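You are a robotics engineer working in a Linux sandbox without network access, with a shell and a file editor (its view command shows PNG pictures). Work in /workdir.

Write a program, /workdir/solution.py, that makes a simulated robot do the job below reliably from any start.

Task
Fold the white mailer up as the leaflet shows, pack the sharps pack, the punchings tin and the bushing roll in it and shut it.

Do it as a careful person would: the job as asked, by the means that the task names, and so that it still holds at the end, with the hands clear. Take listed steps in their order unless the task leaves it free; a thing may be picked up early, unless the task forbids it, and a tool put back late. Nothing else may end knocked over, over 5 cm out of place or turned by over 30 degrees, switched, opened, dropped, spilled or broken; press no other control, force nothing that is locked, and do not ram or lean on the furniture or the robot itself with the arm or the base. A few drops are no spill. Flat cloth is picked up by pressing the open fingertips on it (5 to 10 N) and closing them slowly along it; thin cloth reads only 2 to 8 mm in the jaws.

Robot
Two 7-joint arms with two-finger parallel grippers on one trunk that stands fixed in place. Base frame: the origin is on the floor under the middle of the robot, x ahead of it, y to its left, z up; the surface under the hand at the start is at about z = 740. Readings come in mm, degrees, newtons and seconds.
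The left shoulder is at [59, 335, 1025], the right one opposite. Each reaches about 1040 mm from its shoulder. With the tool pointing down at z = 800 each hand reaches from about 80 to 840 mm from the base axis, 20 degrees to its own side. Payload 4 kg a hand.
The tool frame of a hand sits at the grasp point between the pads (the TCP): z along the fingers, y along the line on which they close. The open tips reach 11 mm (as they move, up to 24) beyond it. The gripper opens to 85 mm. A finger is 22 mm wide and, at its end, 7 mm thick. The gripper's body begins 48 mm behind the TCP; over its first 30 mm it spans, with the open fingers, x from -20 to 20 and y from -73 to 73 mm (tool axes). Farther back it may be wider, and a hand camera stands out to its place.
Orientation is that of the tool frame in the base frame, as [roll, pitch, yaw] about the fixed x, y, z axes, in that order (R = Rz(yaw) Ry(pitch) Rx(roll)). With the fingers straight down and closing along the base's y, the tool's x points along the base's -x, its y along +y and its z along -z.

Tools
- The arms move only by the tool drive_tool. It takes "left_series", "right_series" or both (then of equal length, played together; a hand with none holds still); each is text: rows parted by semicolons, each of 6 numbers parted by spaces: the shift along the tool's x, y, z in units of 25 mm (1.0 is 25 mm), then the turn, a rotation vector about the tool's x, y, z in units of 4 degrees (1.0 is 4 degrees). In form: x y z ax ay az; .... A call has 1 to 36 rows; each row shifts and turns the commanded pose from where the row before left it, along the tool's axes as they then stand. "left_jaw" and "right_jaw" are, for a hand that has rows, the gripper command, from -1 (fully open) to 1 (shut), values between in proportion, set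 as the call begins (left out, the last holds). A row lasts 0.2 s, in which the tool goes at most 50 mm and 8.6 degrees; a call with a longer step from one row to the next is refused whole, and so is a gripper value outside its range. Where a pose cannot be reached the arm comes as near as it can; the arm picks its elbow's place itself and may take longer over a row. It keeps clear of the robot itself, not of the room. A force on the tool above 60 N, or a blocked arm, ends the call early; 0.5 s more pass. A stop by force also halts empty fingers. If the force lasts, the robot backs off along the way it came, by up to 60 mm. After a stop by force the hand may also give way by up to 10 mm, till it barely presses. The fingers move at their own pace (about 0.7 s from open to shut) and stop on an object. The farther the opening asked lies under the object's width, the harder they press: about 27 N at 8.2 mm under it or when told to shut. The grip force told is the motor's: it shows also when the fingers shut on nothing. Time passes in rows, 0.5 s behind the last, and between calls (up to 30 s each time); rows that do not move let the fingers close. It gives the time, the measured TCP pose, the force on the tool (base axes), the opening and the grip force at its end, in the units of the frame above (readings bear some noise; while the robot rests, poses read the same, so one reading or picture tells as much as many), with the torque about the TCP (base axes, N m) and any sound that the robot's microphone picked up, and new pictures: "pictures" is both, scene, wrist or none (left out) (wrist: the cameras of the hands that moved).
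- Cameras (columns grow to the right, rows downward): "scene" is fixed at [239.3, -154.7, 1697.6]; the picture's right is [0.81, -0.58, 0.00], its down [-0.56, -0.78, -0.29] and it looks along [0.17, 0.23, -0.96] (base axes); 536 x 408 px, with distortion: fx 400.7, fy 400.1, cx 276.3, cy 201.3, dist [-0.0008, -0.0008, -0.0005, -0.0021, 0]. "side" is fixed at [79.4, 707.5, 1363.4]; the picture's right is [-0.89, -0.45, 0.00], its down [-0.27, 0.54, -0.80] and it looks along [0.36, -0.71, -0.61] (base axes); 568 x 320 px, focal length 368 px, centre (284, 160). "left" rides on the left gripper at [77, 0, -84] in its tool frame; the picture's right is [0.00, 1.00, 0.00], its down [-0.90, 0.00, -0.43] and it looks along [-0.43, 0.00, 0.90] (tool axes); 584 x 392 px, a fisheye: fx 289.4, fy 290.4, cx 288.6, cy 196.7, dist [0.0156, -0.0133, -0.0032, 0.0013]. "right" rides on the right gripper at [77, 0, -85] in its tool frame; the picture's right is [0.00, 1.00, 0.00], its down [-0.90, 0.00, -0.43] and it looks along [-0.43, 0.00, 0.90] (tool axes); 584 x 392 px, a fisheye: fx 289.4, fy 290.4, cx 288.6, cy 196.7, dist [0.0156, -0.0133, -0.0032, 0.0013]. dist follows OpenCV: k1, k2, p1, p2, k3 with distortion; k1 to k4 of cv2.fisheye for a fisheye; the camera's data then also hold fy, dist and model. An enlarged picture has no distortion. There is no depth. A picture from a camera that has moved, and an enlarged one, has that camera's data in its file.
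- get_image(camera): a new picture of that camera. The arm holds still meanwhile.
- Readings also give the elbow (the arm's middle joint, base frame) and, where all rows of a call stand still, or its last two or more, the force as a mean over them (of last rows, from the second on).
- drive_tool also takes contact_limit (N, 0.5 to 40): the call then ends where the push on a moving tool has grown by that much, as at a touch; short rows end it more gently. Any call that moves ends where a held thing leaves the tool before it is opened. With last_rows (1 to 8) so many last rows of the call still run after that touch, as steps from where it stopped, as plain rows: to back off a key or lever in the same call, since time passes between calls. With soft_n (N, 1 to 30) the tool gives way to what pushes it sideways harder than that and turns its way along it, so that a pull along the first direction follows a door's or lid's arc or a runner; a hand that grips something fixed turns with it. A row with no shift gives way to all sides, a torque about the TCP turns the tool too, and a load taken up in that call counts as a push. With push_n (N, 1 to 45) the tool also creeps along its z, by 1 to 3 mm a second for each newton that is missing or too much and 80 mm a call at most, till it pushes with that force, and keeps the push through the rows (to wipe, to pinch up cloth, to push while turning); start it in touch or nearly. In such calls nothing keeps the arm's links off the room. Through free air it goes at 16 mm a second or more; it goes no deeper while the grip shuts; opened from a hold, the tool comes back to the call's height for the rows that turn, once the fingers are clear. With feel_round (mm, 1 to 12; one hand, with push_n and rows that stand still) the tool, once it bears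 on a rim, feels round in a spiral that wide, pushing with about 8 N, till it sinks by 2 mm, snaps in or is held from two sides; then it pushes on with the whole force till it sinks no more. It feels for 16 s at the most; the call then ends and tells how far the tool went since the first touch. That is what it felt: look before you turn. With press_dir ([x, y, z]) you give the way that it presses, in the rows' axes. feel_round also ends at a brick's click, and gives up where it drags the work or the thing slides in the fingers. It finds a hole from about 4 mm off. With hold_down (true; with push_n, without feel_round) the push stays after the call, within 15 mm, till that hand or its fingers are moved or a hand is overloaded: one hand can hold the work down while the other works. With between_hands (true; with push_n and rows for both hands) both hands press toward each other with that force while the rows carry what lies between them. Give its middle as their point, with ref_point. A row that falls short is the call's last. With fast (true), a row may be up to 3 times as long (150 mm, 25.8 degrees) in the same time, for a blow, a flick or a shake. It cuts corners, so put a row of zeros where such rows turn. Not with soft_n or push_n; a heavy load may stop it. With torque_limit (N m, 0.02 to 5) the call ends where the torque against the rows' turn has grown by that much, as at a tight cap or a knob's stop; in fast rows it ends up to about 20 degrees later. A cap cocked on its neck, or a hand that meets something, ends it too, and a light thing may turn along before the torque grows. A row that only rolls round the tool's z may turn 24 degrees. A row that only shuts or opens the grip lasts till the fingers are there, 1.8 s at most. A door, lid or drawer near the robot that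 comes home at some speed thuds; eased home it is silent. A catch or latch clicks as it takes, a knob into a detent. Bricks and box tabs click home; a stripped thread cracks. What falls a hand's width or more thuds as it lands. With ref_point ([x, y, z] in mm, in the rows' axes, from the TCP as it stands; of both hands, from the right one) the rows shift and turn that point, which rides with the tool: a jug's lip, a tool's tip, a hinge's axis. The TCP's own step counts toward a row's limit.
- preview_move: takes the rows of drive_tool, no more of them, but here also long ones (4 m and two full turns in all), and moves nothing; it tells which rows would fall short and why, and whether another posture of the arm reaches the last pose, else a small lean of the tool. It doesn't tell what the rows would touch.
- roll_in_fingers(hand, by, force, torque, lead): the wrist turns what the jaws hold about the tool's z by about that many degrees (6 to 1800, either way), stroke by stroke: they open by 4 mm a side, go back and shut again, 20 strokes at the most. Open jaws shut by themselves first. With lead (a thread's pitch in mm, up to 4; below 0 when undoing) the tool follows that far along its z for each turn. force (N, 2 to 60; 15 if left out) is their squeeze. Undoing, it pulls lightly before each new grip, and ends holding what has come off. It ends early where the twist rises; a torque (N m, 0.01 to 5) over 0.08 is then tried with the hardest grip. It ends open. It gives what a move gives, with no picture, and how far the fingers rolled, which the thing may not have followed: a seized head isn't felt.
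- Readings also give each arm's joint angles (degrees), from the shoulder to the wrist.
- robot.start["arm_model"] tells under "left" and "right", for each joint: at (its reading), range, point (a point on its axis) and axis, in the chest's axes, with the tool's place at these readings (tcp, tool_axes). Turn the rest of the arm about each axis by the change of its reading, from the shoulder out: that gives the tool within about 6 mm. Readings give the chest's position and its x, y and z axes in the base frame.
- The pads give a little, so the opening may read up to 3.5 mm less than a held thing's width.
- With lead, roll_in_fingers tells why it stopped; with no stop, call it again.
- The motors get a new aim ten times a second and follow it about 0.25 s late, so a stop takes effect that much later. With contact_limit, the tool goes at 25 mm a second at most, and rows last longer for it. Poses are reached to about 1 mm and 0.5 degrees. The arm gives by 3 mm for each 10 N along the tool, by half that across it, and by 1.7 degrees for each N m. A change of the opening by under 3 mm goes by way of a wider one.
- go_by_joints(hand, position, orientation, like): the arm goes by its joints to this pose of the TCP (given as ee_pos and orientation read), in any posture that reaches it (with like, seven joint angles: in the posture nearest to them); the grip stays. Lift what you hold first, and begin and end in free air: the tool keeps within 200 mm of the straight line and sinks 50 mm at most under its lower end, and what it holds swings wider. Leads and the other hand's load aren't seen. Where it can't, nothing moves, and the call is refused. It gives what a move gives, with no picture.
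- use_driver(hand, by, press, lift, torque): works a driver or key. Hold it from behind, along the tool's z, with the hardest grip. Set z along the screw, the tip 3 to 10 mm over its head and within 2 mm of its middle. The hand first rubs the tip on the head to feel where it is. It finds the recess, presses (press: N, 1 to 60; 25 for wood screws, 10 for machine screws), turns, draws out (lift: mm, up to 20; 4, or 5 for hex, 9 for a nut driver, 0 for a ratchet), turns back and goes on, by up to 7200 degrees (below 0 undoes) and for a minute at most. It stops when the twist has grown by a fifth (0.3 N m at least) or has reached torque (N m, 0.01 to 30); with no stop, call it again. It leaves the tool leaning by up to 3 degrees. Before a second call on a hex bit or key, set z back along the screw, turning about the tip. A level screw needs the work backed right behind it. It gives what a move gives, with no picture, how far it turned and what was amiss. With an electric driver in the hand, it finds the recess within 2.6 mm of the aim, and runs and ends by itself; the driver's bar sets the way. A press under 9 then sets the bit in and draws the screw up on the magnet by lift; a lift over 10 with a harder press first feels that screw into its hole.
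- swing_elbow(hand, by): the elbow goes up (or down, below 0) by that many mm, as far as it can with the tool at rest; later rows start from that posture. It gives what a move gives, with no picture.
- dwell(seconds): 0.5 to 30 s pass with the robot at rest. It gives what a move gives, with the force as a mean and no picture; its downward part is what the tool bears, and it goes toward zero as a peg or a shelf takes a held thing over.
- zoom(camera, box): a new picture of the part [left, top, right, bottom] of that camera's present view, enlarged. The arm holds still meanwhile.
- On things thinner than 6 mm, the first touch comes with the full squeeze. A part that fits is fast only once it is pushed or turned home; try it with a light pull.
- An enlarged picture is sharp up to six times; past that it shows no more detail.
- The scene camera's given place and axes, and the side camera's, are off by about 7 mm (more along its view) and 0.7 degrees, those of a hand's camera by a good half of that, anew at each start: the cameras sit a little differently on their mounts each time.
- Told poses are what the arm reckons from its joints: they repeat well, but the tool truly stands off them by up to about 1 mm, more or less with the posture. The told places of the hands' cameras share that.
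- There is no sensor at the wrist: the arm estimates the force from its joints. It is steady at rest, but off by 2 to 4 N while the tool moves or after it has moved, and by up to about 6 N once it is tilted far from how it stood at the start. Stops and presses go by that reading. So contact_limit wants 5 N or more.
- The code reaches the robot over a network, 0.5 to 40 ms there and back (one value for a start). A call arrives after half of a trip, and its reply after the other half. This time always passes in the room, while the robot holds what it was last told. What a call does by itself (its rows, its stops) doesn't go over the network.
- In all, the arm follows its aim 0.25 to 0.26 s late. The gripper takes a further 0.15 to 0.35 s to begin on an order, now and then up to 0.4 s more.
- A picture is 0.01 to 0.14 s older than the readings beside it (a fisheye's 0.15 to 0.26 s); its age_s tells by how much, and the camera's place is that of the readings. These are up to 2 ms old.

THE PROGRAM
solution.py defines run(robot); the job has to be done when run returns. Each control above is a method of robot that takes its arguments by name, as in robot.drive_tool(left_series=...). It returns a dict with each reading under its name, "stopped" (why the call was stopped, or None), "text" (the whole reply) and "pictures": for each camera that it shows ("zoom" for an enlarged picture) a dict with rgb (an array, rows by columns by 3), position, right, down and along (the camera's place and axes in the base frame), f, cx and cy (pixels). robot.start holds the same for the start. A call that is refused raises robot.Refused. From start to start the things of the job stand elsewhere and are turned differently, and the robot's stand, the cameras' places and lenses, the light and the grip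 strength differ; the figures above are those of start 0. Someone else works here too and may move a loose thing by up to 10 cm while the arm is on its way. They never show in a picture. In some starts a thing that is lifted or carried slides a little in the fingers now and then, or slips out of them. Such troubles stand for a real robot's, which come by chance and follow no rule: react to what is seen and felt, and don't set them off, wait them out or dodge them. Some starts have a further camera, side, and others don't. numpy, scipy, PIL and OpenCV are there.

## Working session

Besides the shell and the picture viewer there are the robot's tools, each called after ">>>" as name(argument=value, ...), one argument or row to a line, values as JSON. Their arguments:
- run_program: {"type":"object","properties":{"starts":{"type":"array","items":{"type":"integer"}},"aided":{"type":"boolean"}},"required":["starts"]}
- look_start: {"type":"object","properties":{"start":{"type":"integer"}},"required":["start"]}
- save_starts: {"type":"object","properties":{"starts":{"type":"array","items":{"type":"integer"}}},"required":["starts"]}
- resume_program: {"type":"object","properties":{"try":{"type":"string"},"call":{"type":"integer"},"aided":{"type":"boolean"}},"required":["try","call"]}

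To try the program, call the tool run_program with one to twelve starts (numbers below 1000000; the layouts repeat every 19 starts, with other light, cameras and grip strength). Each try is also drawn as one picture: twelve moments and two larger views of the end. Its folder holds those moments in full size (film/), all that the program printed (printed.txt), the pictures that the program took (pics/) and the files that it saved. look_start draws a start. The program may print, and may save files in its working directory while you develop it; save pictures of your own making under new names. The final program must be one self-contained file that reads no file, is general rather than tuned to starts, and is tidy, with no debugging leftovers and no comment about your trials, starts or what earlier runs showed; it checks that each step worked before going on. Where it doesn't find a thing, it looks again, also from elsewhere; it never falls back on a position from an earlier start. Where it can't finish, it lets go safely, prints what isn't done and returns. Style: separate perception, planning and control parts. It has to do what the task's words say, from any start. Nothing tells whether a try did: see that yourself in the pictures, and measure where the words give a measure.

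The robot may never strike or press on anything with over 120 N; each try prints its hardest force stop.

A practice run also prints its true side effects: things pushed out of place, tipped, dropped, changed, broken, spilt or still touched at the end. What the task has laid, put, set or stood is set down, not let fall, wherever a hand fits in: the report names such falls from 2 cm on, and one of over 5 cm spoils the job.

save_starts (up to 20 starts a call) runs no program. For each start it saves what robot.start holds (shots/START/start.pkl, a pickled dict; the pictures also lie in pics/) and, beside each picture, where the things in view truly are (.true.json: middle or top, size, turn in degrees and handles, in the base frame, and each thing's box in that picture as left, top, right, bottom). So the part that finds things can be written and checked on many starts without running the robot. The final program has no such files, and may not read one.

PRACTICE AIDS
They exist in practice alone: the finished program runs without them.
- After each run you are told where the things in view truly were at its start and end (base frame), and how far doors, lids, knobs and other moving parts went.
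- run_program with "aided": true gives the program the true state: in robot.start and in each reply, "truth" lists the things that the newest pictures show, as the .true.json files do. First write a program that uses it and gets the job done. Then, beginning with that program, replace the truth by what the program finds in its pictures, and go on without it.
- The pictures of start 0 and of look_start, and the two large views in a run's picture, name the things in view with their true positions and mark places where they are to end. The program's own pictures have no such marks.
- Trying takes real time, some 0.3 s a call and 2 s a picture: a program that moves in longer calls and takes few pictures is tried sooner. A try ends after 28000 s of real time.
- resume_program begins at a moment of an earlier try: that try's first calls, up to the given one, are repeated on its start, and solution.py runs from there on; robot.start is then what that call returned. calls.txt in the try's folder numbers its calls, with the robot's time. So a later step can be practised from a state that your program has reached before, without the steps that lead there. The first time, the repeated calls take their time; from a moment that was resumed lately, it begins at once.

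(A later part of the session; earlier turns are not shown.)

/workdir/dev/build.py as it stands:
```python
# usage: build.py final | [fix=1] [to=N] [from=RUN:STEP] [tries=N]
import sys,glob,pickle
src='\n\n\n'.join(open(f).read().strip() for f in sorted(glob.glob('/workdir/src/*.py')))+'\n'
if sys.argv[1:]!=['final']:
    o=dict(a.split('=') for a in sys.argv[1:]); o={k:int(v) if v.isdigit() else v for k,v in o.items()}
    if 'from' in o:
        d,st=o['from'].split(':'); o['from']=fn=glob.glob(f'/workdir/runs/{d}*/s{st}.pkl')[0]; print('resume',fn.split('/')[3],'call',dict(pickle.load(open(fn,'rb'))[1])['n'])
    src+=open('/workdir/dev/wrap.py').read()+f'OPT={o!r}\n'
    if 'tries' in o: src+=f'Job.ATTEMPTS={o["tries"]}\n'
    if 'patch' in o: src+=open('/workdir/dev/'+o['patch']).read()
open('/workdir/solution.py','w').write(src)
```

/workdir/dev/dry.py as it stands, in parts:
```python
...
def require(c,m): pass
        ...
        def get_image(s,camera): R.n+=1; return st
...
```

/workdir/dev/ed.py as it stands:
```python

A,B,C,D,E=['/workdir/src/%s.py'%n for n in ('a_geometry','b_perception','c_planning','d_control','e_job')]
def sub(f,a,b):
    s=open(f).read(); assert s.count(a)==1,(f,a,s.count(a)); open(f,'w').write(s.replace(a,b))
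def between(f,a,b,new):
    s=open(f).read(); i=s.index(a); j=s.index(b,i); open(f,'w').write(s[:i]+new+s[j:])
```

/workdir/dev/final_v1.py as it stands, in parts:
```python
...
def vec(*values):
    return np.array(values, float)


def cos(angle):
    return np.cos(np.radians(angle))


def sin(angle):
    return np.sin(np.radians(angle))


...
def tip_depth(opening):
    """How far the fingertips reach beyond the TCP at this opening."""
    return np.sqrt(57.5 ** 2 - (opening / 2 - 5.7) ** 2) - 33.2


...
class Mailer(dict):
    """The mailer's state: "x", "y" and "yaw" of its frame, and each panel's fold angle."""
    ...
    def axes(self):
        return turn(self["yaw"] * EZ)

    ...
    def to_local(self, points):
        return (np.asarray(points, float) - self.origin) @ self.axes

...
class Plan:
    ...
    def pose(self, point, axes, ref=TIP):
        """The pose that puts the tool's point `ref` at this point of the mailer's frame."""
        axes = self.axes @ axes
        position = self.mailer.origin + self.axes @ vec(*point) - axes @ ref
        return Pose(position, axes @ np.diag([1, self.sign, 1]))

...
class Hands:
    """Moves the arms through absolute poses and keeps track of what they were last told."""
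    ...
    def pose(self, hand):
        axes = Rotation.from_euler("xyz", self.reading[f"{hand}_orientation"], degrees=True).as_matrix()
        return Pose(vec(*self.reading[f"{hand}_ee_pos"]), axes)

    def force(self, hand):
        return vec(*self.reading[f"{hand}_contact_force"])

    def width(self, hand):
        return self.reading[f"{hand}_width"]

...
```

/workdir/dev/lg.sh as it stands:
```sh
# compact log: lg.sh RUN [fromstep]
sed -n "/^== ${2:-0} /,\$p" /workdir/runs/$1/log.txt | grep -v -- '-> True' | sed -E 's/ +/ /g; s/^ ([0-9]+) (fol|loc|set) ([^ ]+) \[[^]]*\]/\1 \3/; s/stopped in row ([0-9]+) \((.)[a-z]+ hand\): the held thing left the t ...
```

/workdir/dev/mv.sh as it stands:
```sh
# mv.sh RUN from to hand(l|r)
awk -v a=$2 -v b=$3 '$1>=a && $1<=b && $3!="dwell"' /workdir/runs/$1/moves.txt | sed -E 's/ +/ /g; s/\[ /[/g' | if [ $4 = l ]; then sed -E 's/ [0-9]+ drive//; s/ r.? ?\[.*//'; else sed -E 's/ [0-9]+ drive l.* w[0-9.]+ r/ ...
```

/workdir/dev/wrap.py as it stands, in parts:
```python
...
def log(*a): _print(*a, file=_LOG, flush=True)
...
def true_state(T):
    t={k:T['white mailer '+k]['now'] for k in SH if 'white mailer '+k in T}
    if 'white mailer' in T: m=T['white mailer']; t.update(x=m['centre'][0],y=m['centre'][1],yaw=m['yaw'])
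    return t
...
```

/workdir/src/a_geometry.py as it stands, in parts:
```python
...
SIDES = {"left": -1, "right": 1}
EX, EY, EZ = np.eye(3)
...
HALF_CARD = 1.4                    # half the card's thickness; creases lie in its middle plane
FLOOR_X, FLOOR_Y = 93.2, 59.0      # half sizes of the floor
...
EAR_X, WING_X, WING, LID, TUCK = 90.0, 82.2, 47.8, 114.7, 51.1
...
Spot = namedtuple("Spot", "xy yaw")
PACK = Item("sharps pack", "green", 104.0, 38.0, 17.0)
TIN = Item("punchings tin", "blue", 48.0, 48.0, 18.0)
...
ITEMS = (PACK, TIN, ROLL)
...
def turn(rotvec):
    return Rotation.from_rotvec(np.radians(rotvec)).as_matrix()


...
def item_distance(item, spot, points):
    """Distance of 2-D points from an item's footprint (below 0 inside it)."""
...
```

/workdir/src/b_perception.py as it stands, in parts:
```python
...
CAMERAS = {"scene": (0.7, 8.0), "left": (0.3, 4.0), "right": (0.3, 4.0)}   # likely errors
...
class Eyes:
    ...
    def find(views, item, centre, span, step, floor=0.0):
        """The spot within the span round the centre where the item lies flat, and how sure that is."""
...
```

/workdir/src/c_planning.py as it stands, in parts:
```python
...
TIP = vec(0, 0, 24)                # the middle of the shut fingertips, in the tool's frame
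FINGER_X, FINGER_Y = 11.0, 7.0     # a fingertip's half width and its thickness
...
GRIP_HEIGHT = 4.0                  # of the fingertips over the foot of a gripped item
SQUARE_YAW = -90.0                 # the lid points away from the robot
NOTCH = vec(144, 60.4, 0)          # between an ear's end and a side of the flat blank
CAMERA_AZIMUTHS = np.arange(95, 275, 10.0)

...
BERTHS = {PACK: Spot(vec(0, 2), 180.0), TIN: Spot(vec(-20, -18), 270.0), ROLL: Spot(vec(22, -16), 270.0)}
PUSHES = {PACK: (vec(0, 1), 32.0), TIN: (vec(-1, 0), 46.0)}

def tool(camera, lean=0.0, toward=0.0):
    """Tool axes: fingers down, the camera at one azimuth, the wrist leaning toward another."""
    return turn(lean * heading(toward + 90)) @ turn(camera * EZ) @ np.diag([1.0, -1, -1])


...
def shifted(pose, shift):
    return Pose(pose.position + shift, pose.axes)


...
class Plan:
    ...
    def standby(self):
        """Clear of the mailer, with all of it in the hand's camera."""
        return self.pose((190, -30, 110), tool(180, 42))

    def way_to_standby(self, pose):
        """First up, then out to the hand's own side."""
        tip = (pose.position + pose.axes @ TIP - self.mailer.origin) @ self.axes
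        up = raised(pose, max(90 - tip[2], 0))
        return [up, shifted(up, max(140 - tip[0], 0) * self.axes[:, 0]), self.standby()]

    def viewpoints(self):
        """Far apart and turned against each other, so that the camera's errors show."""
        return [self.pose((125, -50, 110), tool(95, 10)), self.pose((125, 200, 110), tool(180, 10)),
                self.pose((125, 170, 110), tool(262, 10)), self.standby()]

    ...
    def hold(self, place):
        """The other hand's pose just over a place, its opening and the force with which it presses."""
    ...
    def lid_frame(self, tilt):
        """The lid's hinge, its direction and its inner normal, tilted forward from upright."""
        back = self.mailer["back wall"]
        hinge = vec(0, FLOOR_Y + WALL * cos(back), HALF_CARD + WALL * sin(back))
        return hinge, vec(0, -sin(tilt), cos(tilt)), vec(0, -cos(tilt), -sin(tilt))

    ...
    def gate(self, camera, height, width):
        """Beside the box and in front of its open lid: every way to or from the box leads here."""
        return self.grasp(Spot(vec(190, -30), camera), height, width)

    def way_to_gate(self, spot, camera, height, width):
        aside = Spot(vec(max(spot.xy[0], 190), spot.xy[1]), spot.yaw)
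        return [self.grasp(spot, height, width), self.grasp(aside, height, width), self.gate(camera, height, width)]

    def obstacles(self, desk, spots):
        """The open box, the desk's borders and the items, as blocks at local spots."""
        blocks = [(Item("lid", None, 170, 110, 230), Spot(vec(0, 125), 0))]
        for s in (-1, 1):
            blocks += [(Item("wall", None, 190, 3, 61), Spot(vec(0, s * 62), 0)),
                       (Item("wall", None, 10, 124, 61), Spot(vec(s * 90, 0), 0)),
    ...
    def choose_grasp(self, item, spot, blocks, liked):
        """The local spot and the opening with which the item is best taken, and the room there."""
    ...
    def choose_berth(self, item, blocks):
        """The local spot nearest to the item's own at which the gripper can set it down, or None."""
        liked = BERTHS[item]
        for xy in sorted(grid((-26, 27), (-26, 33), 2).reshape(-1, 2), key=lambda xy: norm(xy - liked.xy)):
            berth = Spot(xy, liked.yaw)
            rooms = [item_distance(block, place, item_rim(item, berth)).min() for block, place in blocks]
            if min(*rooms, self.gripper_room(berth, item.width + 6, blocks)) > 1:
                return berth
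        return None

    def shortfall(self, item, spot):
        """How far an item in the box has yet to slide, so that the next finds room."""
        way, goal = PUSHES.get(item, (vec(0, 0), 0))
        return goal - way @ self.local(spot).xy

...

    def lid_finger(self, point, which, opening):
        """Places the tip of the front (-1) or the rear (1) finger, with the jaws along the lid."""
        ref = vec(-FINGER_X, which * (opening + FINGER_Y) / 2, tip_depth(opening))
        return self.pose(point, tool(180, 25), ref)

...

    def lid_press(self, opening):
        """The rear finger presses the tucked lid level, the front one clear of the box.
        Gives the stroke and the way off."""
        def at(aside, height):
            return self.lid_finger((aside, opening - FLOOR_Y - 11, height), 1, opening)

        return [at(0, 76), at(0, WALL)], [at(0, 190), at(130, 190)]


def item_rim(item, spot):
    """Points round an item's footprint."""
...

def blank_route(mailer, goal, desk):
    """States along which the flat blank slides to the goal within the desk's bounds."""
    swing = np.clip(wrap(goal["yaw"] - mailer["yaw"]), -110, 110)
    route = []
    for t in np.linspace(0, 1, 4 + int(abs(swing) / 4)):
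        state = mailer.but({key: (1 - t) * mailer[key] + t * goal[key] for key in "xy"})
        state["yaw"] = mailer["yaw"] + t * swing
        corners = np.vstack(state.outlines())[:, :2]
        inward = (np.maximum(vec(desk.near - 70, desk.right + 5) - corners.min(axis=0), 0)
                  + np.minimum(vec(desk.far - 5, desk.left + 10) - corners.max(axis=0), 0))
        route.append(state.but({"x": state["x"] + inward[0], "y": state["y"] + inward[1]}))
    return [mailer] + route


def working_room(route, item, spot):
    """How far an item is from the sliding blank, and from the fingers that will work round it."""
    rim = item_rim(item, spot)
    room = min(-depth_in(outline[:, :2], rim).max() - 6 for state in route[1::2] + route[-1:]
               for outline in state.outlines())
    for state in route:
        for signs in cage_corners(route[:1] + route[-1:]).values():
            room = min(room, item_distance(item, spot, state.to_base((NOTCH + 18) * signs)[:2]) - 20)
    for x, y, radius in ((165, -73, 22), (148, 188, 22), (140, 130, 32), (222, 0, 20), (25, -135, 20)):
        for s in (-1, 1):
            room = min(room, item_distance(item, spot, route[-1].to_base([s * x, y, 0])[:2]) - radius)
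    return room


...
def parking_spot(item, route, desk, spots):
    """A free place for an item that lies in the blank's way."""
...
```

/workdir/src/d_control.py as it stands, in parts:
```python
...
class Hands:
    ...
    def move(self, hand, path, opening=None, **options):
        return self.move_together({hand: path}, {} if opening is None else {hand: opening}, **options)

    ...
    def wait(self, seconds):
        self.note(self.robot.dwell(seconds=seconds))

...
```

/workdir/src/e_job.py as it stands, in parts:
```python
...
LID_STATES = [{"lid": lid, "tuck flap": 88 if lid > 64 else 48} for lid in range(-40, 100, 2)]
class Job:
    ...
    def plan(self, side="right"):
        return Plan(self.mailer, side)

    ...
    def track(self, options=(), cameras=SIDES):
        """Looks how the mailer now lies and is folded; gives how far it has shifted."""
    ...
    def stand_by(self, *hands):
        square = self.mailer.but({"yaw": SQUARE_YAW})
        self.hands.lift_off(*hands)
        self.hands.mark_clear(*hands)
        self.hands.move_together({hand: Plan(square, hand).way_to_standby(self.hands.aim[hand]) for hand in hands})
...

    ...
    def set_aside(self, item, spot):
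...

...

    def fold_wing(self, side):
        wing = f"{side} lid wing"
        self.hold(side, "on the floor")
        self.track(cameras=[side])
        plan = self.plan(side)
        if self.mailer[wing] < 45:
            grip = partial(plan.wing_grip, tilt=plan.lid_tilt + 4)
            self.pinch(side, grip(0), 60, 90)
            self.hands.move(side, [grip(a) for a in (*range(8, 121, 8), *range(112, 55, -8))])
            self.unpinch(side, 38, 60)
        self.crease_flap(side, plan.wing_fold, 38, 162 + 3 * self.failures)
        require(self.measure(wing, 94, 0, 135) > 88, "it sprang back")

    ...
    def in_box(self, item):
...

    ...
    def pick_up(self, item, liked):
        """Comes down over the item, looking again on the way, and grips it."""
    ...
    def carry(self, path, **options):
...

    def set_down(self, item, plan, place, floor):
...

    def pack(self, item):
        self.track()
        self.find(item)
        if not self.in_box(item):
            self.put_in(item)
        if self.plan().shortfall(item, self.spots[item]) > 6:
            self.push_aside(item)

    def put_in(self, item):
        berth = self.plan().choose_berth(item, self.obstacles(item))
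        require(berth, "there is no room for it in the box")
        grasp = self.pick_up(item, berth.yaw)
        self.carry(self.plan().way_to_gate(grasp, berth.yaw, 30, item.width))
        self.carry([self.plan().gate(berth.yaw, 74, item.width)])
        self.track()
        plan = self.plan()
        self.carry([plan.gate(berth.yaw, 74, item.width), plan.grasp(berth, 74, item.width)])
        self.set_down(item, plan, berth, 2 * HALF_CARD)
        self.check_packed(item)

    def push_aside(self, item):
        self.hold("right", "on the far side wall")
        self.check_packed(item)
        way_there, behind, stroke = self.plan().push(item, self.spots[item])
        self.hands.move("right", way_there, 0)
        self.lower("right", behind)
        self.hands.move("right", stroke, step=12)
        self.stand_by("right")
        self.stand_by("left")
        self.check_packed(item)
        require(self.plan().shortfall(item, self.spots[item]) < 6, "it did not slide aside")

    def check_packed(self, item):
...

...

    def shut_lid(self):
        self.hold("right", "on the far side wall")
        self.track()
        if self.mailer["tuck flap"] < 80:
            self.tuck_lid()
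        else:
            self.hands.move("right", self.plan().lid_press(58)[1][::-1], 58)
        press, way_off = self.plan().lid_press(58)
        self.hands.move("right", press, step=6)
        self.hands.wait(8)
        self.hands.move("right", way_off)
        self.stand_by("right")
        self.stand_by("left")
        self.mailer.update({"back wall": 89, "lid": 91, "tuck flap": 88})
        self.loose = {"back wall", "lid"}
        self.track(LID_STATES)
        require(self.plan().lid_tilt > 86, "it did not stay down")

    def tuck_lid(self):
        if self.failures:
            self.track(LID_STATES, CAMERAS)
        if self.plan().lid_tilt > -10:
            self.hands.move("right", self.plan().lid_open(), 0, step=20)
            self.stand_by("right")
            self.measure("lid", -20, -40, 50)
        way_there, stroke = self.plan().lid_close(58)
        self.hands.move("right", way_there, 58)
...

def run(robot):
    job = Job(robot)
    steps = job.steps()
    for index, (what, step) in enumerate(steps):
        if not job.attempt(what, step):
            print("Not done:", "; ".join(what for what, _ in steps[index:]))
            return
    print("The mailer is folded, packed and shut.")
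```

```bash
cd /workdir; cat dev/fine.py; cat > dev/p_shut.py <<'E'
exec(open('/workdir/dev/fine.py').read())
_mv=Hands.move
def _m(s,h,path,*a,**k):
    if traceback.extract_stack()[-2].name!='tuck_lid' or not k.get("touch"): return _mv(s,h,path,*a,**k)
    for part in [path[:4],path[4:8],path[8:12]]+[[p] for p in path[12:]]:
        r=_mv(s,h,part,*a,**k); ROB.get_image(camera='right'); ROB.get_image(camera='left'); t=true_state(ROB.T); m=JOB.mailer; p=s.pose(h); q=s.pose('left')
        b,l,u=t['back wall'],t['lid'],t['tuck flap']; d=lambda a:vec(cos(a),sin(a))
        tm=Mailer(t); w=s.width(h)
        ft=tm.to_local(p.position+p.axes@vec(-11,-(w)/2,tip_depth(w)))[1:]; c=vec(59,1.4)+58*d(b)+114.7*d(b+l)
        log(' B',b,'tilt %.0f'%(b+l-90),'T',u,'F',t['front wall'],'edge',c+51*d(b+l+u),'fing',ft,'r %.0f'%((ft-c)@d(b+l+u)),'lag',((p.position-s.aim[h].position)@m.axes)[1:],'f',(s.force(h)@m.axes)[1:],'w',w,'box',m.to_local(tm.origin)[:2])
        if r: return r
Hands.move=_m
E
grep -n "def lid_close" -A14 dev/final_v1.py; python dev/build.py from=045_start7:15 patch=p_shut.py tries=1
```

```text
def fine_state(T,fresh=None):
    """truth with the pose refined from all panels' centres"""
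    t=Mailer(true_state(T)); P=t.placements(); A=[];B=[]
    for n,p in PANELS.items():
        k='white mailer'+('' if n=='floor' else ' '+n)
        if k in (fresh if fresh is not None else T) and n in CEN:
            A.append((P[n][0]@vec(*CEN[n],1.4)+P[n][1])[:2]); B.append(T[k]['centre'][:2])
    if len(A)<5: return t
    A,B=np.array(A),np.array(B); r=A-t.origin[:2]; J=np.zeros((len(A),2,3)); J[:,0,0]=J[:,1,1]=1; J[:,0,2]=-r[:,1]*np.pi/180; J[:,1,2]=r[:,0]*np.pi/180
    d=np.linalg.lstsq(J.reshape(-1,3),(B-A).ravel(),rcond=None)[0]
    t=t.but({k:t[k]+v for k,v in zip(('x','y','yaw'),d)}); t.res=(B-A-J@d); return t
CEN={n:(p.outline.min(0)+p.outline.max(0))/2 for n,p in PANELS.items()}
for _s,_v in SIDES.items(): CEN[_s+' inner wall']=vec(_v*186.8,0)
CEN={'floor': [0.0, 0.0], 'front wall': [0.0, -87.7], 'back wall': [0.0, 88.2], 'lid': [0.0, 174.5], 'tuck flap': [0.0, 257.3], 'left front ear': [-115.9, -86.7], 'left back ear': [-116.0, 86.7], 'left lid wing': [-103.3, 175.7], 'left outer wall': [-122.5, -0.3], 'left wall top': [-154.8, 0.3], 'left inner wall': [-186.6, 0.0], 'right front ear': [115.9, -86.7], 'right back ear': [116.0, 86.7], 'right lid wing': [103.3, 175.7], 'right outer wall': [122.5, -0.3], 'right wall top': [154.8, 0.3], 'right inner wall': [186.6, 0.0]}
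938:    def lid_close(self, opening):
939-        """The front finger brings the lid over by its tuck flap. Then the rear one keeps the lid
940-        down while the front one draws the flap in behind the front wall. Gives the way there
941-        and the stroke."""
942-        def at(tilt, tuck, aside=0.0):
943-            hinge, along, _ = self.lid_frame(tilt)
944-            _, flap, inward = self.lid_frame(tilt + tuck)
945-            radius = min(32, (opening - 3 * HALF_CARD) * cos(tilt) / sin(tuck))
946-            clear = HALF_CARD + FINGER_Y / 2 * abs(flap[2])
947-            point = hinge + LID * along + radius * flap - clear * inward + aside * EX
948-            return self.lid_finger(point, -1, opening)
949-
950-        start = min(self.lid_tilt - 10, 30)
951-        stroke = [at(tilt, 50) for tilt in np.arange(start + 5, 50, 6)]
952-        stroke += [at(*key) for key in ((51, 50), (53, 60), (55, 72), (56, 84), (57, 96), (58, 106),
resume 045_start7 call 564
```

>>> resume_program(
  try="045_start7",
  call=564,
  aided=true,
)

```text
start 7: the program ran to its end; ended at 864 s after 61 calls; force stops 0; side effects: none; picture: runs/046_start7/film.png
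truly, at the start (base frame, mm): white mailer middle [369.0, 135.0, 741.0], turned -77.0 degrees; sharps pack middle [586.0, -89.0, 748.0], turned -29.0 degrees; white mailer inside top [373.0, 136.0, 743.0], turned -77.0 degrees; punchings tin middle [427.0, -193.0, 749.0], turned -104.0 degrees; bushing roll middle [313.0, -104.0, 748.0], turned -114.0 degrees; white mailer lid middle [538.0, 176.0, 741.0], turned to -0.0 degrees (shut 90.0, open 0.0); care kit case middle [467.0, -345.0, 754.0], turned -90.0 degrees; white mailer right inner wall middle [412.0, -46.0, 741.0], turned to 0.0 degrees (shut 90.0, open 0.0); white mailer left lid wing middle [516.0, 277.0, 741.0], turned to 0.0 degrees (shut 90.0, open 0.0); white mailer back wall middle [455.0, 156.0, 741.0], turned to -0.0 degrees (shut 90.0, open 0.0); white mailer left back ear middle [426.0, 268.0, 741.0], turned to 0.0 degrees (shut 90.0, open 0.0); white mailer tuck flap middle [619.0, 195.0, 741.0], turned to -0.0 degrees (shut 90.0, open 0.0); white mailer right wall top middle [405.0, -15.0, 741.0], turned to 0.0 degrees (shut 90.0, open 0.0); white mailer right lid wing middle [564.0, 76.0, 741.0], turned to 0.0 degrees (shut 90.0, open 0.0); white mailer right back ear middle [480.0, 43.0, 741.0], turned to 0.0 degrees (shut 90.0, open 0.0); white mailer left outer wall middle [340.0, 255.0, 741.0], turned to -0.0 degrees (shut 90.0, open 0.0)
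truly, at the end (base frame, mm): white mailer middle [403.0, 154.0, 741.0], turned -90.0 degrees; sharps pack middle [433.0, 152.0, 751.0], turned -90.0 degrees; white mailer inside top [407.0, 154.0, 743.0], turned -90.0 degrees; punchings tin middle [388.0, 199.0, 752.0], turned -62.0 degrees; bushing roll middle [386.0, 132.0, 751.0], turned -109.0 degrees; white mailer right wall top middle [402.0, 64.0, 799.0], turned to 91.5 degrees (shut 90.0, open 0.0); white mailer left wall top middle [403.0, 244.0, 800.0], turned to 88.9 degrees (shut 90.0, open 0.0); white mailer right lid wing middle [401.0, 73.0, 817.0], turned to 93.4 degrees (shut 90.0, open 0.0); white mailer left lid wing middle [402.0, 235.0, 817.0], turned to 93.9 degrees (shut 90.0, open 0.0); white mailer left front ear middle [368.0, 244.0, 771.0], turned to 89.6 degrees (shut 90.0, open 0.0); white mailer right front ear middle [368.0, 64.0, 771.0], turned to 89.5 degrees (shut 90.0, open 0.0); white mailer right outer wall middle [402.0, 61.0, 771.0], turned to 89.5 degrees (shut 90.0, open 0.0); white mailer left outer wall middle [403.0, 248.0, 771.0], turned to 89.5 degrees (shut 90.0, open 0.0); white mailer right inner wall middle [402.0, 68.0, 771.0], turned to 87.8 degrees (shut 90.0, open 0.0); white mailer left inner wall middle [403.0, 241.0, 771.0], turned to 90.4 degrees (shut 90.0, open 0.0); white mailer right back ear middle [435.0, 64.0, 769.0], turned to 89.5 degrees (shut 90.0, open 0.0)
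truly, parts that move: white mailer lid turns from 90 (shut) to 0 (open) degrees: -0 at the start, -56.8 to 86.7 on the way, 53.2 at the end; white mailer right inner wall turns from 90 (shut) to 0 (open) degrees: 0 at the start, 0 to 109.6 on the way, 87.8 at the end; white mailer left lid wing turns from 90 (shut) to 0 (open) degrees: 0 at the start, -0.2 to 161.6 on the way, 93.9 at the end; white mailer back wall turns from 90 (shut) to 0 (open) degrees: -0 at the start, -0 to 150.4 on the way, 90.3 at the end; white mailer left back ear turns from 90 (shut) to 0 (open) degrees: 0 at the start, -19.9 to 157.2 on the way, 89.5 at the end; white mailer tuck flap turns from 90 (shut) to 0 (open) degrees: -0 at the start, -0 to 95.9 on the way, 41.2 at the end; white mailer right wall top turns from 90 (shut) to 0 (open) degrees: 0 at the start, -1.4 to 98.4 on the way, 91.5 at the end; white mailer right lid wing turns from 90 (shut) to 0 (open) degrees: 0 at the start, 0 to 162.3 on the way, 93.4 at the end
Not done: shut the lid
```

```bash
cd /workdir; sh dev/lg.sh $(ls runs | tail -1) 16
```

```text
== 16 shut the lid
568 0.70/339 e [-0.4 0.6 -0.6] F=86 B=87 lid=-29(-27) tuck=45(50) LFe=94(90) LBe=93(90) RFe=94(90) RBe=91 Lo=90(90) Lt=88(89) Li=91(91) Ro=90(90) Rt=88(92) Ri=91 Lw=94(94
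577 0.76/235 e [-0.6 0.4 -0.5] RFe=94(90)
 B 85.8 tilt -15 T 53.6 F 86.7 edge [61.4 209.9] fing [79.7 195.3] r 28 lag [-1.5 1.3] f [2.3 0.8] w 58.3 box [0.4 0.6]
 B 85.9 tilt 16 T 60.3 F 86.7 edge [-18.7 181.2] fing [2.3 178.2] r 30 lag [-1.2 1.5] f [1.7 1.6] w 58.3 box [0.4 0.6]
 B 85.9 tilt 42 T 76.0 F 86.7 edge [-58.7 120.3] fing [-52.7 124.3] r 44 lag [-2.4 1.5] f [2.1 1.9] w 58.9 box [0.4 0.6]
 B 85.9 tilt 47 T 80.0 F 86.7 edge [-61.1 107.7] fing [-52.8 114.6] r 40 lag [-2.1 1.9] f [1. 2.2] w 57.7 box [0.4 0.6]
 B 85.9 tilt 50 T 82.2 F 86.7 edge [-62.6 98.5] fing [-53.6 107.5] r 38 lag [-3.6 2.2] f [-0.1 4.2] w 58.3 box [0.4 0.6]
 B 85.9 tilt 53 T 87.3 F 86.7 edge [-60.9 89.7] fing [-51.5 101.6] r 36 lag [-3.5 3.2] f [-0.4 4.8] w 58.3 box [0.4 0.6]
 B 85.9 tilt 55 T 91.9 F 86.7 edge [-58.6 82.7] fing [-49.8 97.6] r 34 lag [-4.4 3.1] f [-1.2 4.4] w 58.3 box [0.4 0.6]
 B 85.9 tilt 57 T 95.9 F 86.7 edge [-56.2 76.7] fing [-48.7 93.7] r 32 lag [-4.6 4. ] f [-1.9 5.3] w 58.9 box [0.4 0.6]
 B 85.9 tilt 61 T 94.8 F 86.7 edge [-58.1 67.9] fing [-50.3 88.7] r 29 lag [-4.3 4.1] f [-1.3 6.4] w 59.2 box [0.4 0.6]
 B 85.9 tilt 65 T 88.9 F 86.7 edge [-63.3 61. ] fing [-53. 85.2] r 25 lag [-4.2 3.7] f [-1.3 4.5] w 58.9 box [1.4 0.6]
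 B 85.9 tilt 66 T 88.1 F 86.7 edge [-63.9 60.7] fing [-53.3 84.7] r 25 lag [-1.5 6.4] f [1.2 7.5] w 58.9 box [1.4 0.6]
 616 !! held l3
621 0.56/280 e [-0.2 -0.4 -0.7] lid=51 LFe=94(90) RFe=94(90)
PRINT Could not shut the lid: it did not stay down
 -> False n 625 t864 cpu2
```

```bash
cd /workdir
python - <<'E'
exec(open('/workdir/dev/ed.py').read())
between(C,"    def lid_finger(","    def lid_press(",'''    def lid_finger(self, point, which, pitch=0.0):
        """Places the tip of the front (-1) or the rear (1) finger, the wrist pitched forward."""
        ref = vec(-FINGER_X, which * (LID_OPENING + FINGER_Y) / 2, tip_depth(LID_OPENING))
        return self.pose(point, turn(pitch * EX) @ tool(180, 25), ref)

    def astride_lid(self, tilt, tuck, radius):
        """The front finger on the tuck flap, this far from its crease, and the rear one on or
        over the lid. The pose allows for how the arm gives under the flap's spring."""
        hinge, along, _ = self.lid_frame(tilt)
        _, flap, inward = self.lid_frame(tilt + tuck)
        pitch = max(tilt - np.degrees(np.arccos((radius * sin(tuck) + HALF_CARD) / LID_OPENING)), -10)
        off_card = HALF_CARD + FINGER_Y / 2 * abs(cos(tilt + tuck - pitch))
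        give = (tuck - 50) * vec(0, 0.1, -0.06)
        return self.lid_finger(hinge + LID * along + radius * flap - off_card * inward + give, -1, pitch)

    def lid_close(self, tuck):
        """The jaws bring the lid over, bend its flap this far and lead it in behind the front
        wall. Gives the way there and the stroke."""
        keys = [*np.linspace((min(self.lid_tilt - 10, 35), 50, 20), (45, 58, 16), 12), (54, 70, 20),
                (57, 90, 27), (58, tuck, 31), (64, tuck, 31), (71, tuck - 4, 27), (74, tuck - 10, 22)]
        stroke = [self.astride_lid(*key) for key in keys]
        return [shifted(stroke[0], 160 * self.axes[:, 0]), stroke[0]], stroke

''')
sub(C,'''    def lid_press(self, opening):''','''    def lid_press(self):''')
sub(C,"self.lid_finger((aside, opening - FLOOR_Y - 11, height), 1, opening)","self.lid_finger((aside, LID_OPENING - FLOOR_Y - 11, height), 1)")
sub(C,"SQUARE_YAW = -90.0 ","LID_OPENING = 46.0                 # less than the tuck flap's length, so that it cannot slip out\nSQUARE_YAW = -90.0 ")
between(E,"    def shut_lid(","def run(robot)",'''    def shut_lid(self):
        self.track(cameras=CAMERAS)
        for side in SIDES:
            if self.mailer[f"{side} lid wing"] < 88 and self.plan().lid_tilt < 15:
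                self.fold_wing(side, "on the far side wall")
        self.hold("right", "on the far side wall")
        self.track()
        press, way_off = self.plan().lid_press()
        if self.mailer["tuck flap"] < 80:
            way_there, stroke = self.plan().lid_close(108 + 3 * self.failures)
            self.hands.move("right", way_there, LID_OPENING)
            require(not self.hands.move("right", stroke, touch=20), "it jammed")
        else:
            self.hands.move("right", way_off[::-1], LID_OPENING)
        self.hands.move("right", press, step=6)
        self.hands.wait(8)
        self.hands.move("right", way_off)
        self.stand_by("right")
        self.stand_by("left")
        self.mailer.update({"back wall": 89, "lid": 91, "tuck flap": 88})
        self.loose = {"back wall", "lid"}
        self.track(LID_STATES)
        require(self.plan().lid_tilt > 86, "it did not stay down")


''')
sub(E,'''        self.track(cameras=CAMERAS)
        for side in SIDES:
            if self.mailer[f"{side} lid wing"]''','''        self.track(LID_STATES if self.failures else (), CAMERAS)
        for side in SIDES:
            if self.mailer[f"{side} lid wing"]''')
sub(E,'''    def fold_wing(self, side):
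        wing = f"{side} lid wing"
        self.hold(side, "on the floor")''','''    def fold_wing(self, side, held_at="on the floor"):
        wing = f"{side} lid wing"
        self.hold(side, held_at)''')
E
sed -i "s/'tuck_lid'/'shut_lid'/" dev/p_shut.py; python dev/build.py from=045_start7:15 patch=p_shut.py tries=1
```

```text
resume 045_start7 call 564
```

>>> resume_program(
  try="045_start7",
  call=564,
  aided=true,
)

```text
start 7: the program ran to its end; ended at 857 s after 54 calls; force stops 0; side effects: none; picture: runs/047_start7/film.png
truly, at the start (base frame, mm): white mailer middle [369.0, 135.0, 741.0], turned -77.0 degrees; sharps pack middle [586.0, -89.0, 748.0], turned -29.0 degrees; white mailer inside top [373.0, 136.0, 743.0], turned -77.0 degrees; punchings tin middle [427.0, -193.0, 749.0], turned -104.0 degrees; bushing roll middle [313.0, -104.0, 748.0], turned -114.0 degrees; white mailer lid middle [538.0, 176.0, 741.0], turned to -0.0 degrees (shut 90.0, open 0.0); care kit case middle [467.0, -345.0, 754.0], turned -90.0 degrees; white mailer right inner wall middle [412.0, -46.0, 741.0], turned to 0.0 degrees (shut 90.0, open 0.0); white mailer left lid wing middle [516.0, 277.0, 741.0], turned to 0.0 degrees (shut 90.0, open 0.0); white mailer back wall middle [455.0, 156.0, 741.0], turned to -0.0 degrees (shut 90.0, open 0.0); white mailer left back ear middle [426.0, 268.0, 741.0], turned to 0.0 degrees (shut 90.0, open 0.0); white mailer tuck flap middle [619.0, 195.0, 741.0], turned to -0.0 degrees (shut 90.0, open 0.0); white mailer right wall top middle [405.0, -15.0, 741.0], turned to 0.0 degrees (shut 90.0, open 0.0); white mailer right lid wing middle [564.0, 76.0, 741.0], turned to 0.0 degrees (shut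 90.0, open 0.0); white mailer right back ear middle [480.0, 43.0, 741.0], turned to 0.0 degrees (shut 90.0, open 0.0); white mailer left outer wall middle [340.0, 255.0, 741.0], turned to -0.0 degrees (shut 90.0, open 0.0)
truly, at the end (base frame, mm): white mailer middle [403.0, 154.0, 741.0], turned -90.0 degrees; sharps pack middle [433.0, 152.0, 751.0], turned -90.0 degrees; white mailer inside top [407.0, 154.0, 743.0], turned -90.0 degrees; punchings tin middle [388.0, 199.0, 752.0], turned -61.0 degrees; bushing roll middle [386.0, 132.0, 751.0], turned -109.0 degrees; white mailer right wall top middle [403.0, 64.0, 799.0], turned to 91.7 degrees (shut 90.0, open 0.0); white mailer left wall top middle [403.0, 244.0, 800.0], turned to 88.9 degrees (shut 90.0, open 0.0); white mailer right front ear middle [368.0, 64.0, 771.0], turned to 89.5 degrees (shut 90.0, open 0.0); white mailer right outer wall middle [403.0, 60.0, 771.0], turned to 89.5 degrees (shut 90.0, open 0.0); white mailer left front ear middle [368.0, 244.0, 771.0], turned to 89.5 degrees (shut 90.0, open 0.0); white mailer left outer wall middle [403.0, 247.0, 771.0], turned to 89.5 degrees (shut 90.0, open 0.0); white mailer right inner wall middle [403.0, 67.0, 771.0], turned to 87.6 degrees (shut 90.0, open 0.0); white mailer right lid wing middle [406.0, 73.0, 777.0], turned to 93.4 degrees (shut 90.0, open 0.0); white mailer left inner wall middle [403.0, 240.0, 771.0], turned to 90.4 degrees (shut 90.0, open 0.0); white mailer left lid wing middle [407.0, 234.0, 777.0], turned to 93.9 degrees (shut 90.0, open 0.0); scrap tray middle [477.0, 498.0, 754.0], turned -90.0 degrees
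truly, parts that move: white mailer lid turns from 90 (shut) to 0 (open) degrees: -0 at the start, -27 to 93.8 on the way, 93.8 at the end; white mailer right inner wall turns from 90 (shut) to 0 (open) degrees: 0 at the start, 0 to 87.6 on the way, 87.6 at the end; white mailer left lid wing turns from 90 (shut) to 0 (open) degrees: 0 at the start, 0 to 93.9 on the way, 93.9 at the end; white mailer back wall turns from 90 (shut) to 0 (open) degrees: -0 at the start, -0 to 86.9 on the way, 86.9 at the end; white mailer left back ear turns from 90 (shut) to 0 (open) degrees: 0 at the start, 0 to 90.9 on the way, 90.9 at the end; white mailer tuck flap turns from 90 (shut) to 0 (open) degrees: -0 at the start, -0 to 107 on the way, 85.1 at the end; white mailer right wall top turns from 90 (shut) to 0 (open) degrees: 0 at the start, 0 to 91.7 on the way, 91.7 at the end; white mailer right lid wing turns from 90 (shut) to 0 (open) degrees: 0 at the start, 0 to 93.4 on the way, 93.4 at the end
```

```bash
cd /workdir; sh dev/lg.sh $(ls runs | tail -1) 16
```

```text
== 16 shut the lid
568 0.76/708 e [0.3 0.2 -0.5] F=86 B=89 lid=-29 tuck=47 LFe=94(90) LBe=93(90) RFe=94(90) RBe=91 Lo=90(90) Lt=88(89) Li=91(91) Ro=90(90) Rt=88(92) Ri=91(88) Lw=95(94) Rw=9
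572 0.76/365 e [-0.2 0.6 -0.6] LFe=94(90) RFe=94(90)
580 0.76/233 e [-0.5 0.3 -0.4] RFe=94(90)
 B 85.8 tilt -16 T 51.1 F 86.7 edge [66.9 211.2] fing [88.6 187.3] r 19 lag [-1.9 1.3] f [1.9 2.2] w 46.5 box [0.3 0.5]
 B 85.8 tilt 14 T 52.8 F 86.7 edge [-10.9 190.9] fing [19.9 179.2] r 18 lag [-1.4 1. ] f [1.4 1.5] w 46.8 box [0.3 0.5]
 B 86.1 tilt 36 T 74.6 F 86.7 edge [-52.9 133.1] fing [-34.7 140.5] r 31 lag [-2.1 1.8] f [1.4 2.2] w 46.5 box [0.3 0.5]
 B 86.2 tilt 51 T 69.4 F 86.7 edge [-70.5 105. ] fing [-47.9 119.1] r 24 lag [-2.3 1.9] f [0.3 4.8] w 46.8 box [0.3 0.5]
 B 86.2 tilt 58 T 85.0 F 86.7 edge [-65.1 79.3] fing [-49.1 101.2] r 24 lag [-2.5 1.6] f [-0.7 3. ] w 46.8 box [0.3 0.5]
 B 86.1 tilt 62 T 106.7 F 86.7 edge [-48.3 64.1] fing [-43.5 90.5] r 24 lag [-3.8 2.1] f [-4.7 2. ] w 46.8 box [1.3 0.5]
 B 86.1 tilt 68 T 107.0 F 86.7 edge [-47.9 51.6] fing [-46.1 78.4] r 24 lag [-3.6 1.2] f [-1.1 1.9] w 46.8 box [1.3 0.5]
 B 86.1 tilt 73 T 102.1 F 86.7 edge [-51.2 42.4] fing [-49.5 69. ] r 24 lag [-3.1 0.9] f [-0.9 0.7] w 46.8 box [1.3 0.5]
 B 86.1 tilt 73 T 96.2 F 86.7 edge [-56.4 43.3] fing [-51.4 69.8] r 24 lag [-2.2 2. ] f [-1.5 0.5] w 46.5 box [1.3 0.5]
 613 !! held l3
618 0.63/327 e [-0.3 -0.4 -0.6] lid=91 tuck=88 LFe=94(90) RFe=94(90)
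```

```bash
cd /workdir; sh dev/lg.sh 045_start3 14 | grep -E "find_near|PRINT|^[0-9]" | cut -c1-100 | head -22; sh dev/mv.sh 045_start3 440 490 r | grep '\*'; sh dev/mv.sh 045_start3 440 470 l | grep '\*'; grep -E " fol " runs/045_start3/log.txt | tail -16 | cut -c1-50
```

```text
400 0.68/310 e [0.5 0.7 0.5]
 412 find_near punchings tin (([420.5, -134.5]), 0) score 0.64 e [-1.5 0.5] 0
 415 find_near punchings tin None score 0.14 e [467.0, -184.0, 749.0] 0
 423 find_near punchings tin (([466. , -183.5]), 0) score 0.66 e [-1. 0.5] 0
 426 find_near punchings tin (([466. , -183.5]), 0) score 0.71 e [-1. 0.5] 0
433 0.78/337 e [-0.3 0.1 -0. ]
442 0.72/325 e [0.3 0.7 0.4]
 446 find_near punchings tin (([362.3, 178.7]), 0) score 0.57 e [0.3 -1.3] 0
450 0.79/394 e [0.5 1.3 0.4] tuck=45(49)
458 0.81/334 e [0.3 1.4 0.5]
 462 find_near punchings tin (([362.3, 177.4]), 0) score 0.41 e [0.3 -2.6] 0
473 0.71/320 e [0.3 0.4 0.4]
 477 find_near punchings tin (([362.3, 199.4]), 0) score 0.52 e [0.3 -1.6] 0
PRINT Could not pack the punchings tin: it did not slide aside
482 0.64/286 e [0.2 0.1 0.4]
489 0.64/288 e [0.1 0.1 0.4]
 501 find_near bushing roll (([315.5, -161. ]), 0) score 0.91 e [-0.5 0. ] 0
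 504 find_near bushing roll (([315.5, -161. ]), 0) score 0.85 e [-0.5 0. ] 0
511 0.81/347 e [0. -0.9 0.1]
520 0.70/313 e [0.2 -0. 0.5]
 524 find_near bushing roll (([363.2, 137. ]), 0) score 0.78 e [0.2 1. ] 0
528 0.80/401 e [0.6 0.7 0.4]
455 r* [190.2 -29. 109.9] F[-0.3 1.8 -0.2] w54.1
463 r* [20.3 -16.9 90.9] F[-0.7 0.9 -0.8] w0.0
464 r* [19.5 -16.5 13. ] F[-0.3 -0.1 -0.3] w0.0
465 r* [-8.3 -17. 89.8] F[-1.1 0.9 -0.3] w0.0
466 r* [191.7 -27.6 110. ] F[0.6 1. -0.3] w0.0
468 r* [190.2 -28.8 109.6] F[-0.2 2. 0.5] w0.0
470 r* [190.5 -28.4 109.7] F[0.8 2.8 -0.8] w0.0
479 r* [190.6 -28.6 109.8] F[1.1 2.4 -0.7] w0.0
447 l* [-95.9 -1.1 136.5] F[-0. 0.7 -1.5] w70.7
451 l* [-96.2 -1.2 121.7] F[-0.7 0.4 -0.9] w70.7
452 l* [-96. -1.4 56.5] F[-0.3 -0.4 -0.2] w70.7
453 l* [-95.2 -0.8 51. ] F[-0.3 -3.8 26.9] w70.7
454 l* [-94.7 -0.9 50.6] F[-4.3 -1.7 26.2] w71.5
467 l* [-94.7 -0.6 55. ] F[-0.7 -0.4 -1.6] w76.4
468 l* [-97. 0.4 56.3] F[-1.4 -0. -1.7] w70.7
469 l* [-190.6 -31.9 109.6] F[-2.3 0.8 -1.3] w70.7
   368 fol 0.80/401 [379.2 161.1 -90.5] e [0.2 1.1
   378 fol 0.80/328 [379.2 161.  -90.5] e [0.2 1. 
   393 fol 0.71/321 [379.4 159.7 -90.5] e [0.4 0.7
   400 fol 0.68/310 [379.5 159.7 -90.5] e [0.5 0.7
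   433 fol 0.78/337 [378.7 159.1 -91. ] e [-0.3  0
   442 fol 0.72/325 [379.3 159.7 -90.6] e [0.3 0.7
   450 fol 0.79/394 [379.5 160.3 -90.6] e [0.5 1.3
   458 fol 0.81/334 [379.3 160.4 -90.5] e [0.3 1.4
   473 fol 0.71/320 [379.3 159.4 -90.6] e [0.3 0.4
   482 fol 0.64/286 [379.2 159.1 -90.6] e [0.2 0.1
   489 fol 0.64/288 [379.1 159.1 -90.6] e [0.1 0.1
   511 fol 0.81/347 [379.  158.1 -90.9] e [ 0.  -0
   520 fol 0.70/313 [379.2 159.  -90.5] e [ 0.2 -0
   528 fol 0.80/401 [379.6 159.7 -90.6] e [0.6 0.7
   537 fol 0.84/343 [379.5 159.6 -90.6] e [0.5 0.6
   549 fol 0.76/402 [381.2 158.6 -90.7] e [2.2 0.6
```

```bash
cd /workdir; python - <<'E'
exec(open('/workdir/dev/ed.py').read())
sub(C,'''(45, 58, 16), 12), (54, 70, 20),
                (57, 90, 27), (58, tuck, 31), (64, tuck, 31), (71, tuck - 4, 27), (74, tuck - 10, 22)]''',
'''(45, 58, 16), 12), (52, 70, 20),
                (54, 90, 27), (55, tuck, 31), (63, tuck, 31), (70, tuck - 4, 27), (74, tuck - 10, 22)]''')
sub(C,"PUSHES = {PACK: (vec(0, 1), 32.0), TIN: (vec(-1, 0), 46.0)}","PUSHES = {PACK: (vec(0, 1), 33.0), TIN: (vec(-1, 0), 49.0)}")
sub(C,'''    def way_to_gate(self, spot, camera, height, width):
        aside = Spot(vec(max(spot.xy[0], 190), spot.xy[1]), spot.yaw)
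        return [self.grasp(spot, height, width), self.grasp(aside, height, width), self.gate(camera, height, width)]
''','''    def way_to_gate(self, spot, camera, height, width):
        aside = Spot(vec(max(spot.xy[0], GATE[0]), spot.xy[1]), spot.yaw)
        return [self.grasp(spot, height, width), self.grasp(aside, height, width), self.gate(camera, height, width)]

    def way_into_box(self, berth, width):
        """From the gate over the side wall, in front of the lid's wing, to over the berth."""
        places = GATE, vec(berth.xy[0], GATE[1]), berth.xy
        return [self.grasp(Spot(xy, berth.yaw), 74, width) for xy in places]
''')
sub(C,'''        """Beside the box and in front of its open lid: every way to or from the box leads here."""
        return self.grasp(Spot(vec(190, -30), camera), height, width)''','''        return self.grasp(Spot(GATE, camera), height, width)''')
sub(C,"CAMERA_AZIMUTHS =","GATE = vec(190, -30)               # beside the box and in front of its open lid\nCAMERA_AZIMUTHS =")
between(E,"    def pack(self, item):","    def push_aside(",'''    def pack(self, item):
        self.track()
        self.find(item)
        if not self.in_box(item):
            self.make_room(item)
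            self.put_in(item)
        if self.plan().shortfall(item, self.spots[item]) > 8:
            self.push_aside(item)

    def make_room(self, item):
        """Sets aside the things still to be packed that leave the fingers no room round this one."""
        for thing in ITEMS[ITEMS.index(item) + 1:]:
            room = self.plan().choose_grasp(item, self.spots[item], self.obstacles(item), 180)[-1]
            if room <= 1 and item_gap(item, self.spots[item], thing, self.spots[thing]) < 25:
                self.set_aside(thing, parking_spot(thing, [self.mailer], self.desk, self.spots))

    def put_in(self, item):
        berth = self.plan().choose_berth(item, self.obstacles(item))
        require(berth, "there is no room for it in the box")
        grasp = self.pick_up(item, berth.yaw)
        self.carry(self.plan().way_to_gate(grasp, berth.yaw, 30, item.width))
        self.carry(self.plan().way_into_box(berth, item.width)[:1])
        self.track()
        way = self.plan().way_into_box(berth, item.width)
        self.carry(way)
        self.set_down(item, self.plan(), berth, 2 * HALF_CARD)
        self.hands.move("right", way[::-1])
        self.check_packed(item)

''')
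sub(E,'self.spots[item]) < 6, "it did not slide aside")','self.spots[item]) < 8, "it did not slide aside")')
sub(C,'''def blank_route(''','''def item_gap(item, spot, thing, place):
    return item_distance(thing, place, item_rim(item, spot)).min()


def blank_route(''')
sub(C,'''            rooms = [item_distance(block, place, item_rim(item, berth)).min() for block, place in blocks]''','''            rooms = [item_gap(item, berth, block, place) for block, place in blocks]''')
sub(C,'''        rim = item_rim(item, spot)
        rooms = [item_distance(thing, place, rim).min() - 15 for thing, place in spots.items() if thing is not item]''','''        rooms = [item_gap(item, spot, thing, place) - 15 for thing, place in spots.items() if thing is not item]''')
E
grep -n "mark_clear" src/*.py; python dev/dry.py 6
```

```text
src/d_control.py:77:        self.mark_clear(hand)
src/d_control.py:79:    def mark_clear(self, *hands):
src/d_control.py:109:                    self.mark_clear(*paths)
src/d_control.py:149:        self.mark_clear(hand)
src/e_job.py:143:        self.hands.mark_clear(*hands)
src/e_job.py:145:        self.hands.mark_clear(*hands)
src/e_job.py:197:        self.hands.mark_clear(*SIDES)
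src/e_job.py:218:        self.hands.mark_clear(side)
src/e_job.py:262:        self.hands.mark_clear(hand)
src/e_job.py:398:        self.hands.mark_clear("right")
src/e_job.py:400:        self.hands.mark_clear("right")
6 fold in the right front ear 281 396
6 fold in the left front ear 251 427
{'sharps pack': Spot(xy=array([ 0., 33.]), yaw=180.0), 'punchings tin': Spot(xy=array([262.5, -84.5]), yaw=90.0), 'bushing roll': Spot(xy=array([275., 138.]), yaw=90.0)}
6 pack the sharps pack 298 544
{'sharps pack': Spot(xy=array([ 0., 33.]), yaw=180.0), 'punchings tin': Spot(xy=array([-49., -18.]), yaw=180.0), 'bushing roll': Spot(xy=array([275., 138.]), yaw=90.0)}
6 pack the punchings tin 298 545
{'sharps pack': Spot(xy=array([ 0., 33.]), yaw=180.0), 'punchings tin': Spot(xy=array([-49., -18.]), yaw=180.0), 'bushing roll': Spot(xy=array([ 22., -16.]), yaw=180.0)}
6 shut the lid 298 671
6 t 542.8999999999992 pics 146
```

```bash
cd /workdir; python - <<'E'
exec(open('/workdir/dev/ed.py').read())
between(C,"    def way_to_standby(","    def viewpoints(",'''    def way_to_standby(self, pose):
        """First up, from over the box forward past the lid's wings, then out to the hand's own side."""
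        x, y, z = (pose.position + pose.axes @ TIP - self.mailer.origin) @ self.axes
        forward = GATE[1] - y if abs(x) < WING_X and GATE[1] < y < FLOOR_Y else 0
        out, up = max(140 - x, 0), max(90 - z, 0)
        shifts = (0, 0, up), (0, forward, up), (out, forward, up)
        return [shifted(pose, self.axes @ shift) for shift in shifts] + [self.standby()]

''')
sub(E,'''        way = self.plan().way_into_box(berth, item.width)
        self.carry(way)
''','''        self.carry(self.plan().way_into_box(berth, item.width))
''')
sub(E,'''        self.hands.move("right", way[::-1])
''','')
E
python dev/dry.py 6 | tail -1; python dev/build.py from=045_start12:15 patch=p_shut.py
```

```text
6 t 544.9999999999993 pics 146
resume 045_start12 call 521
```

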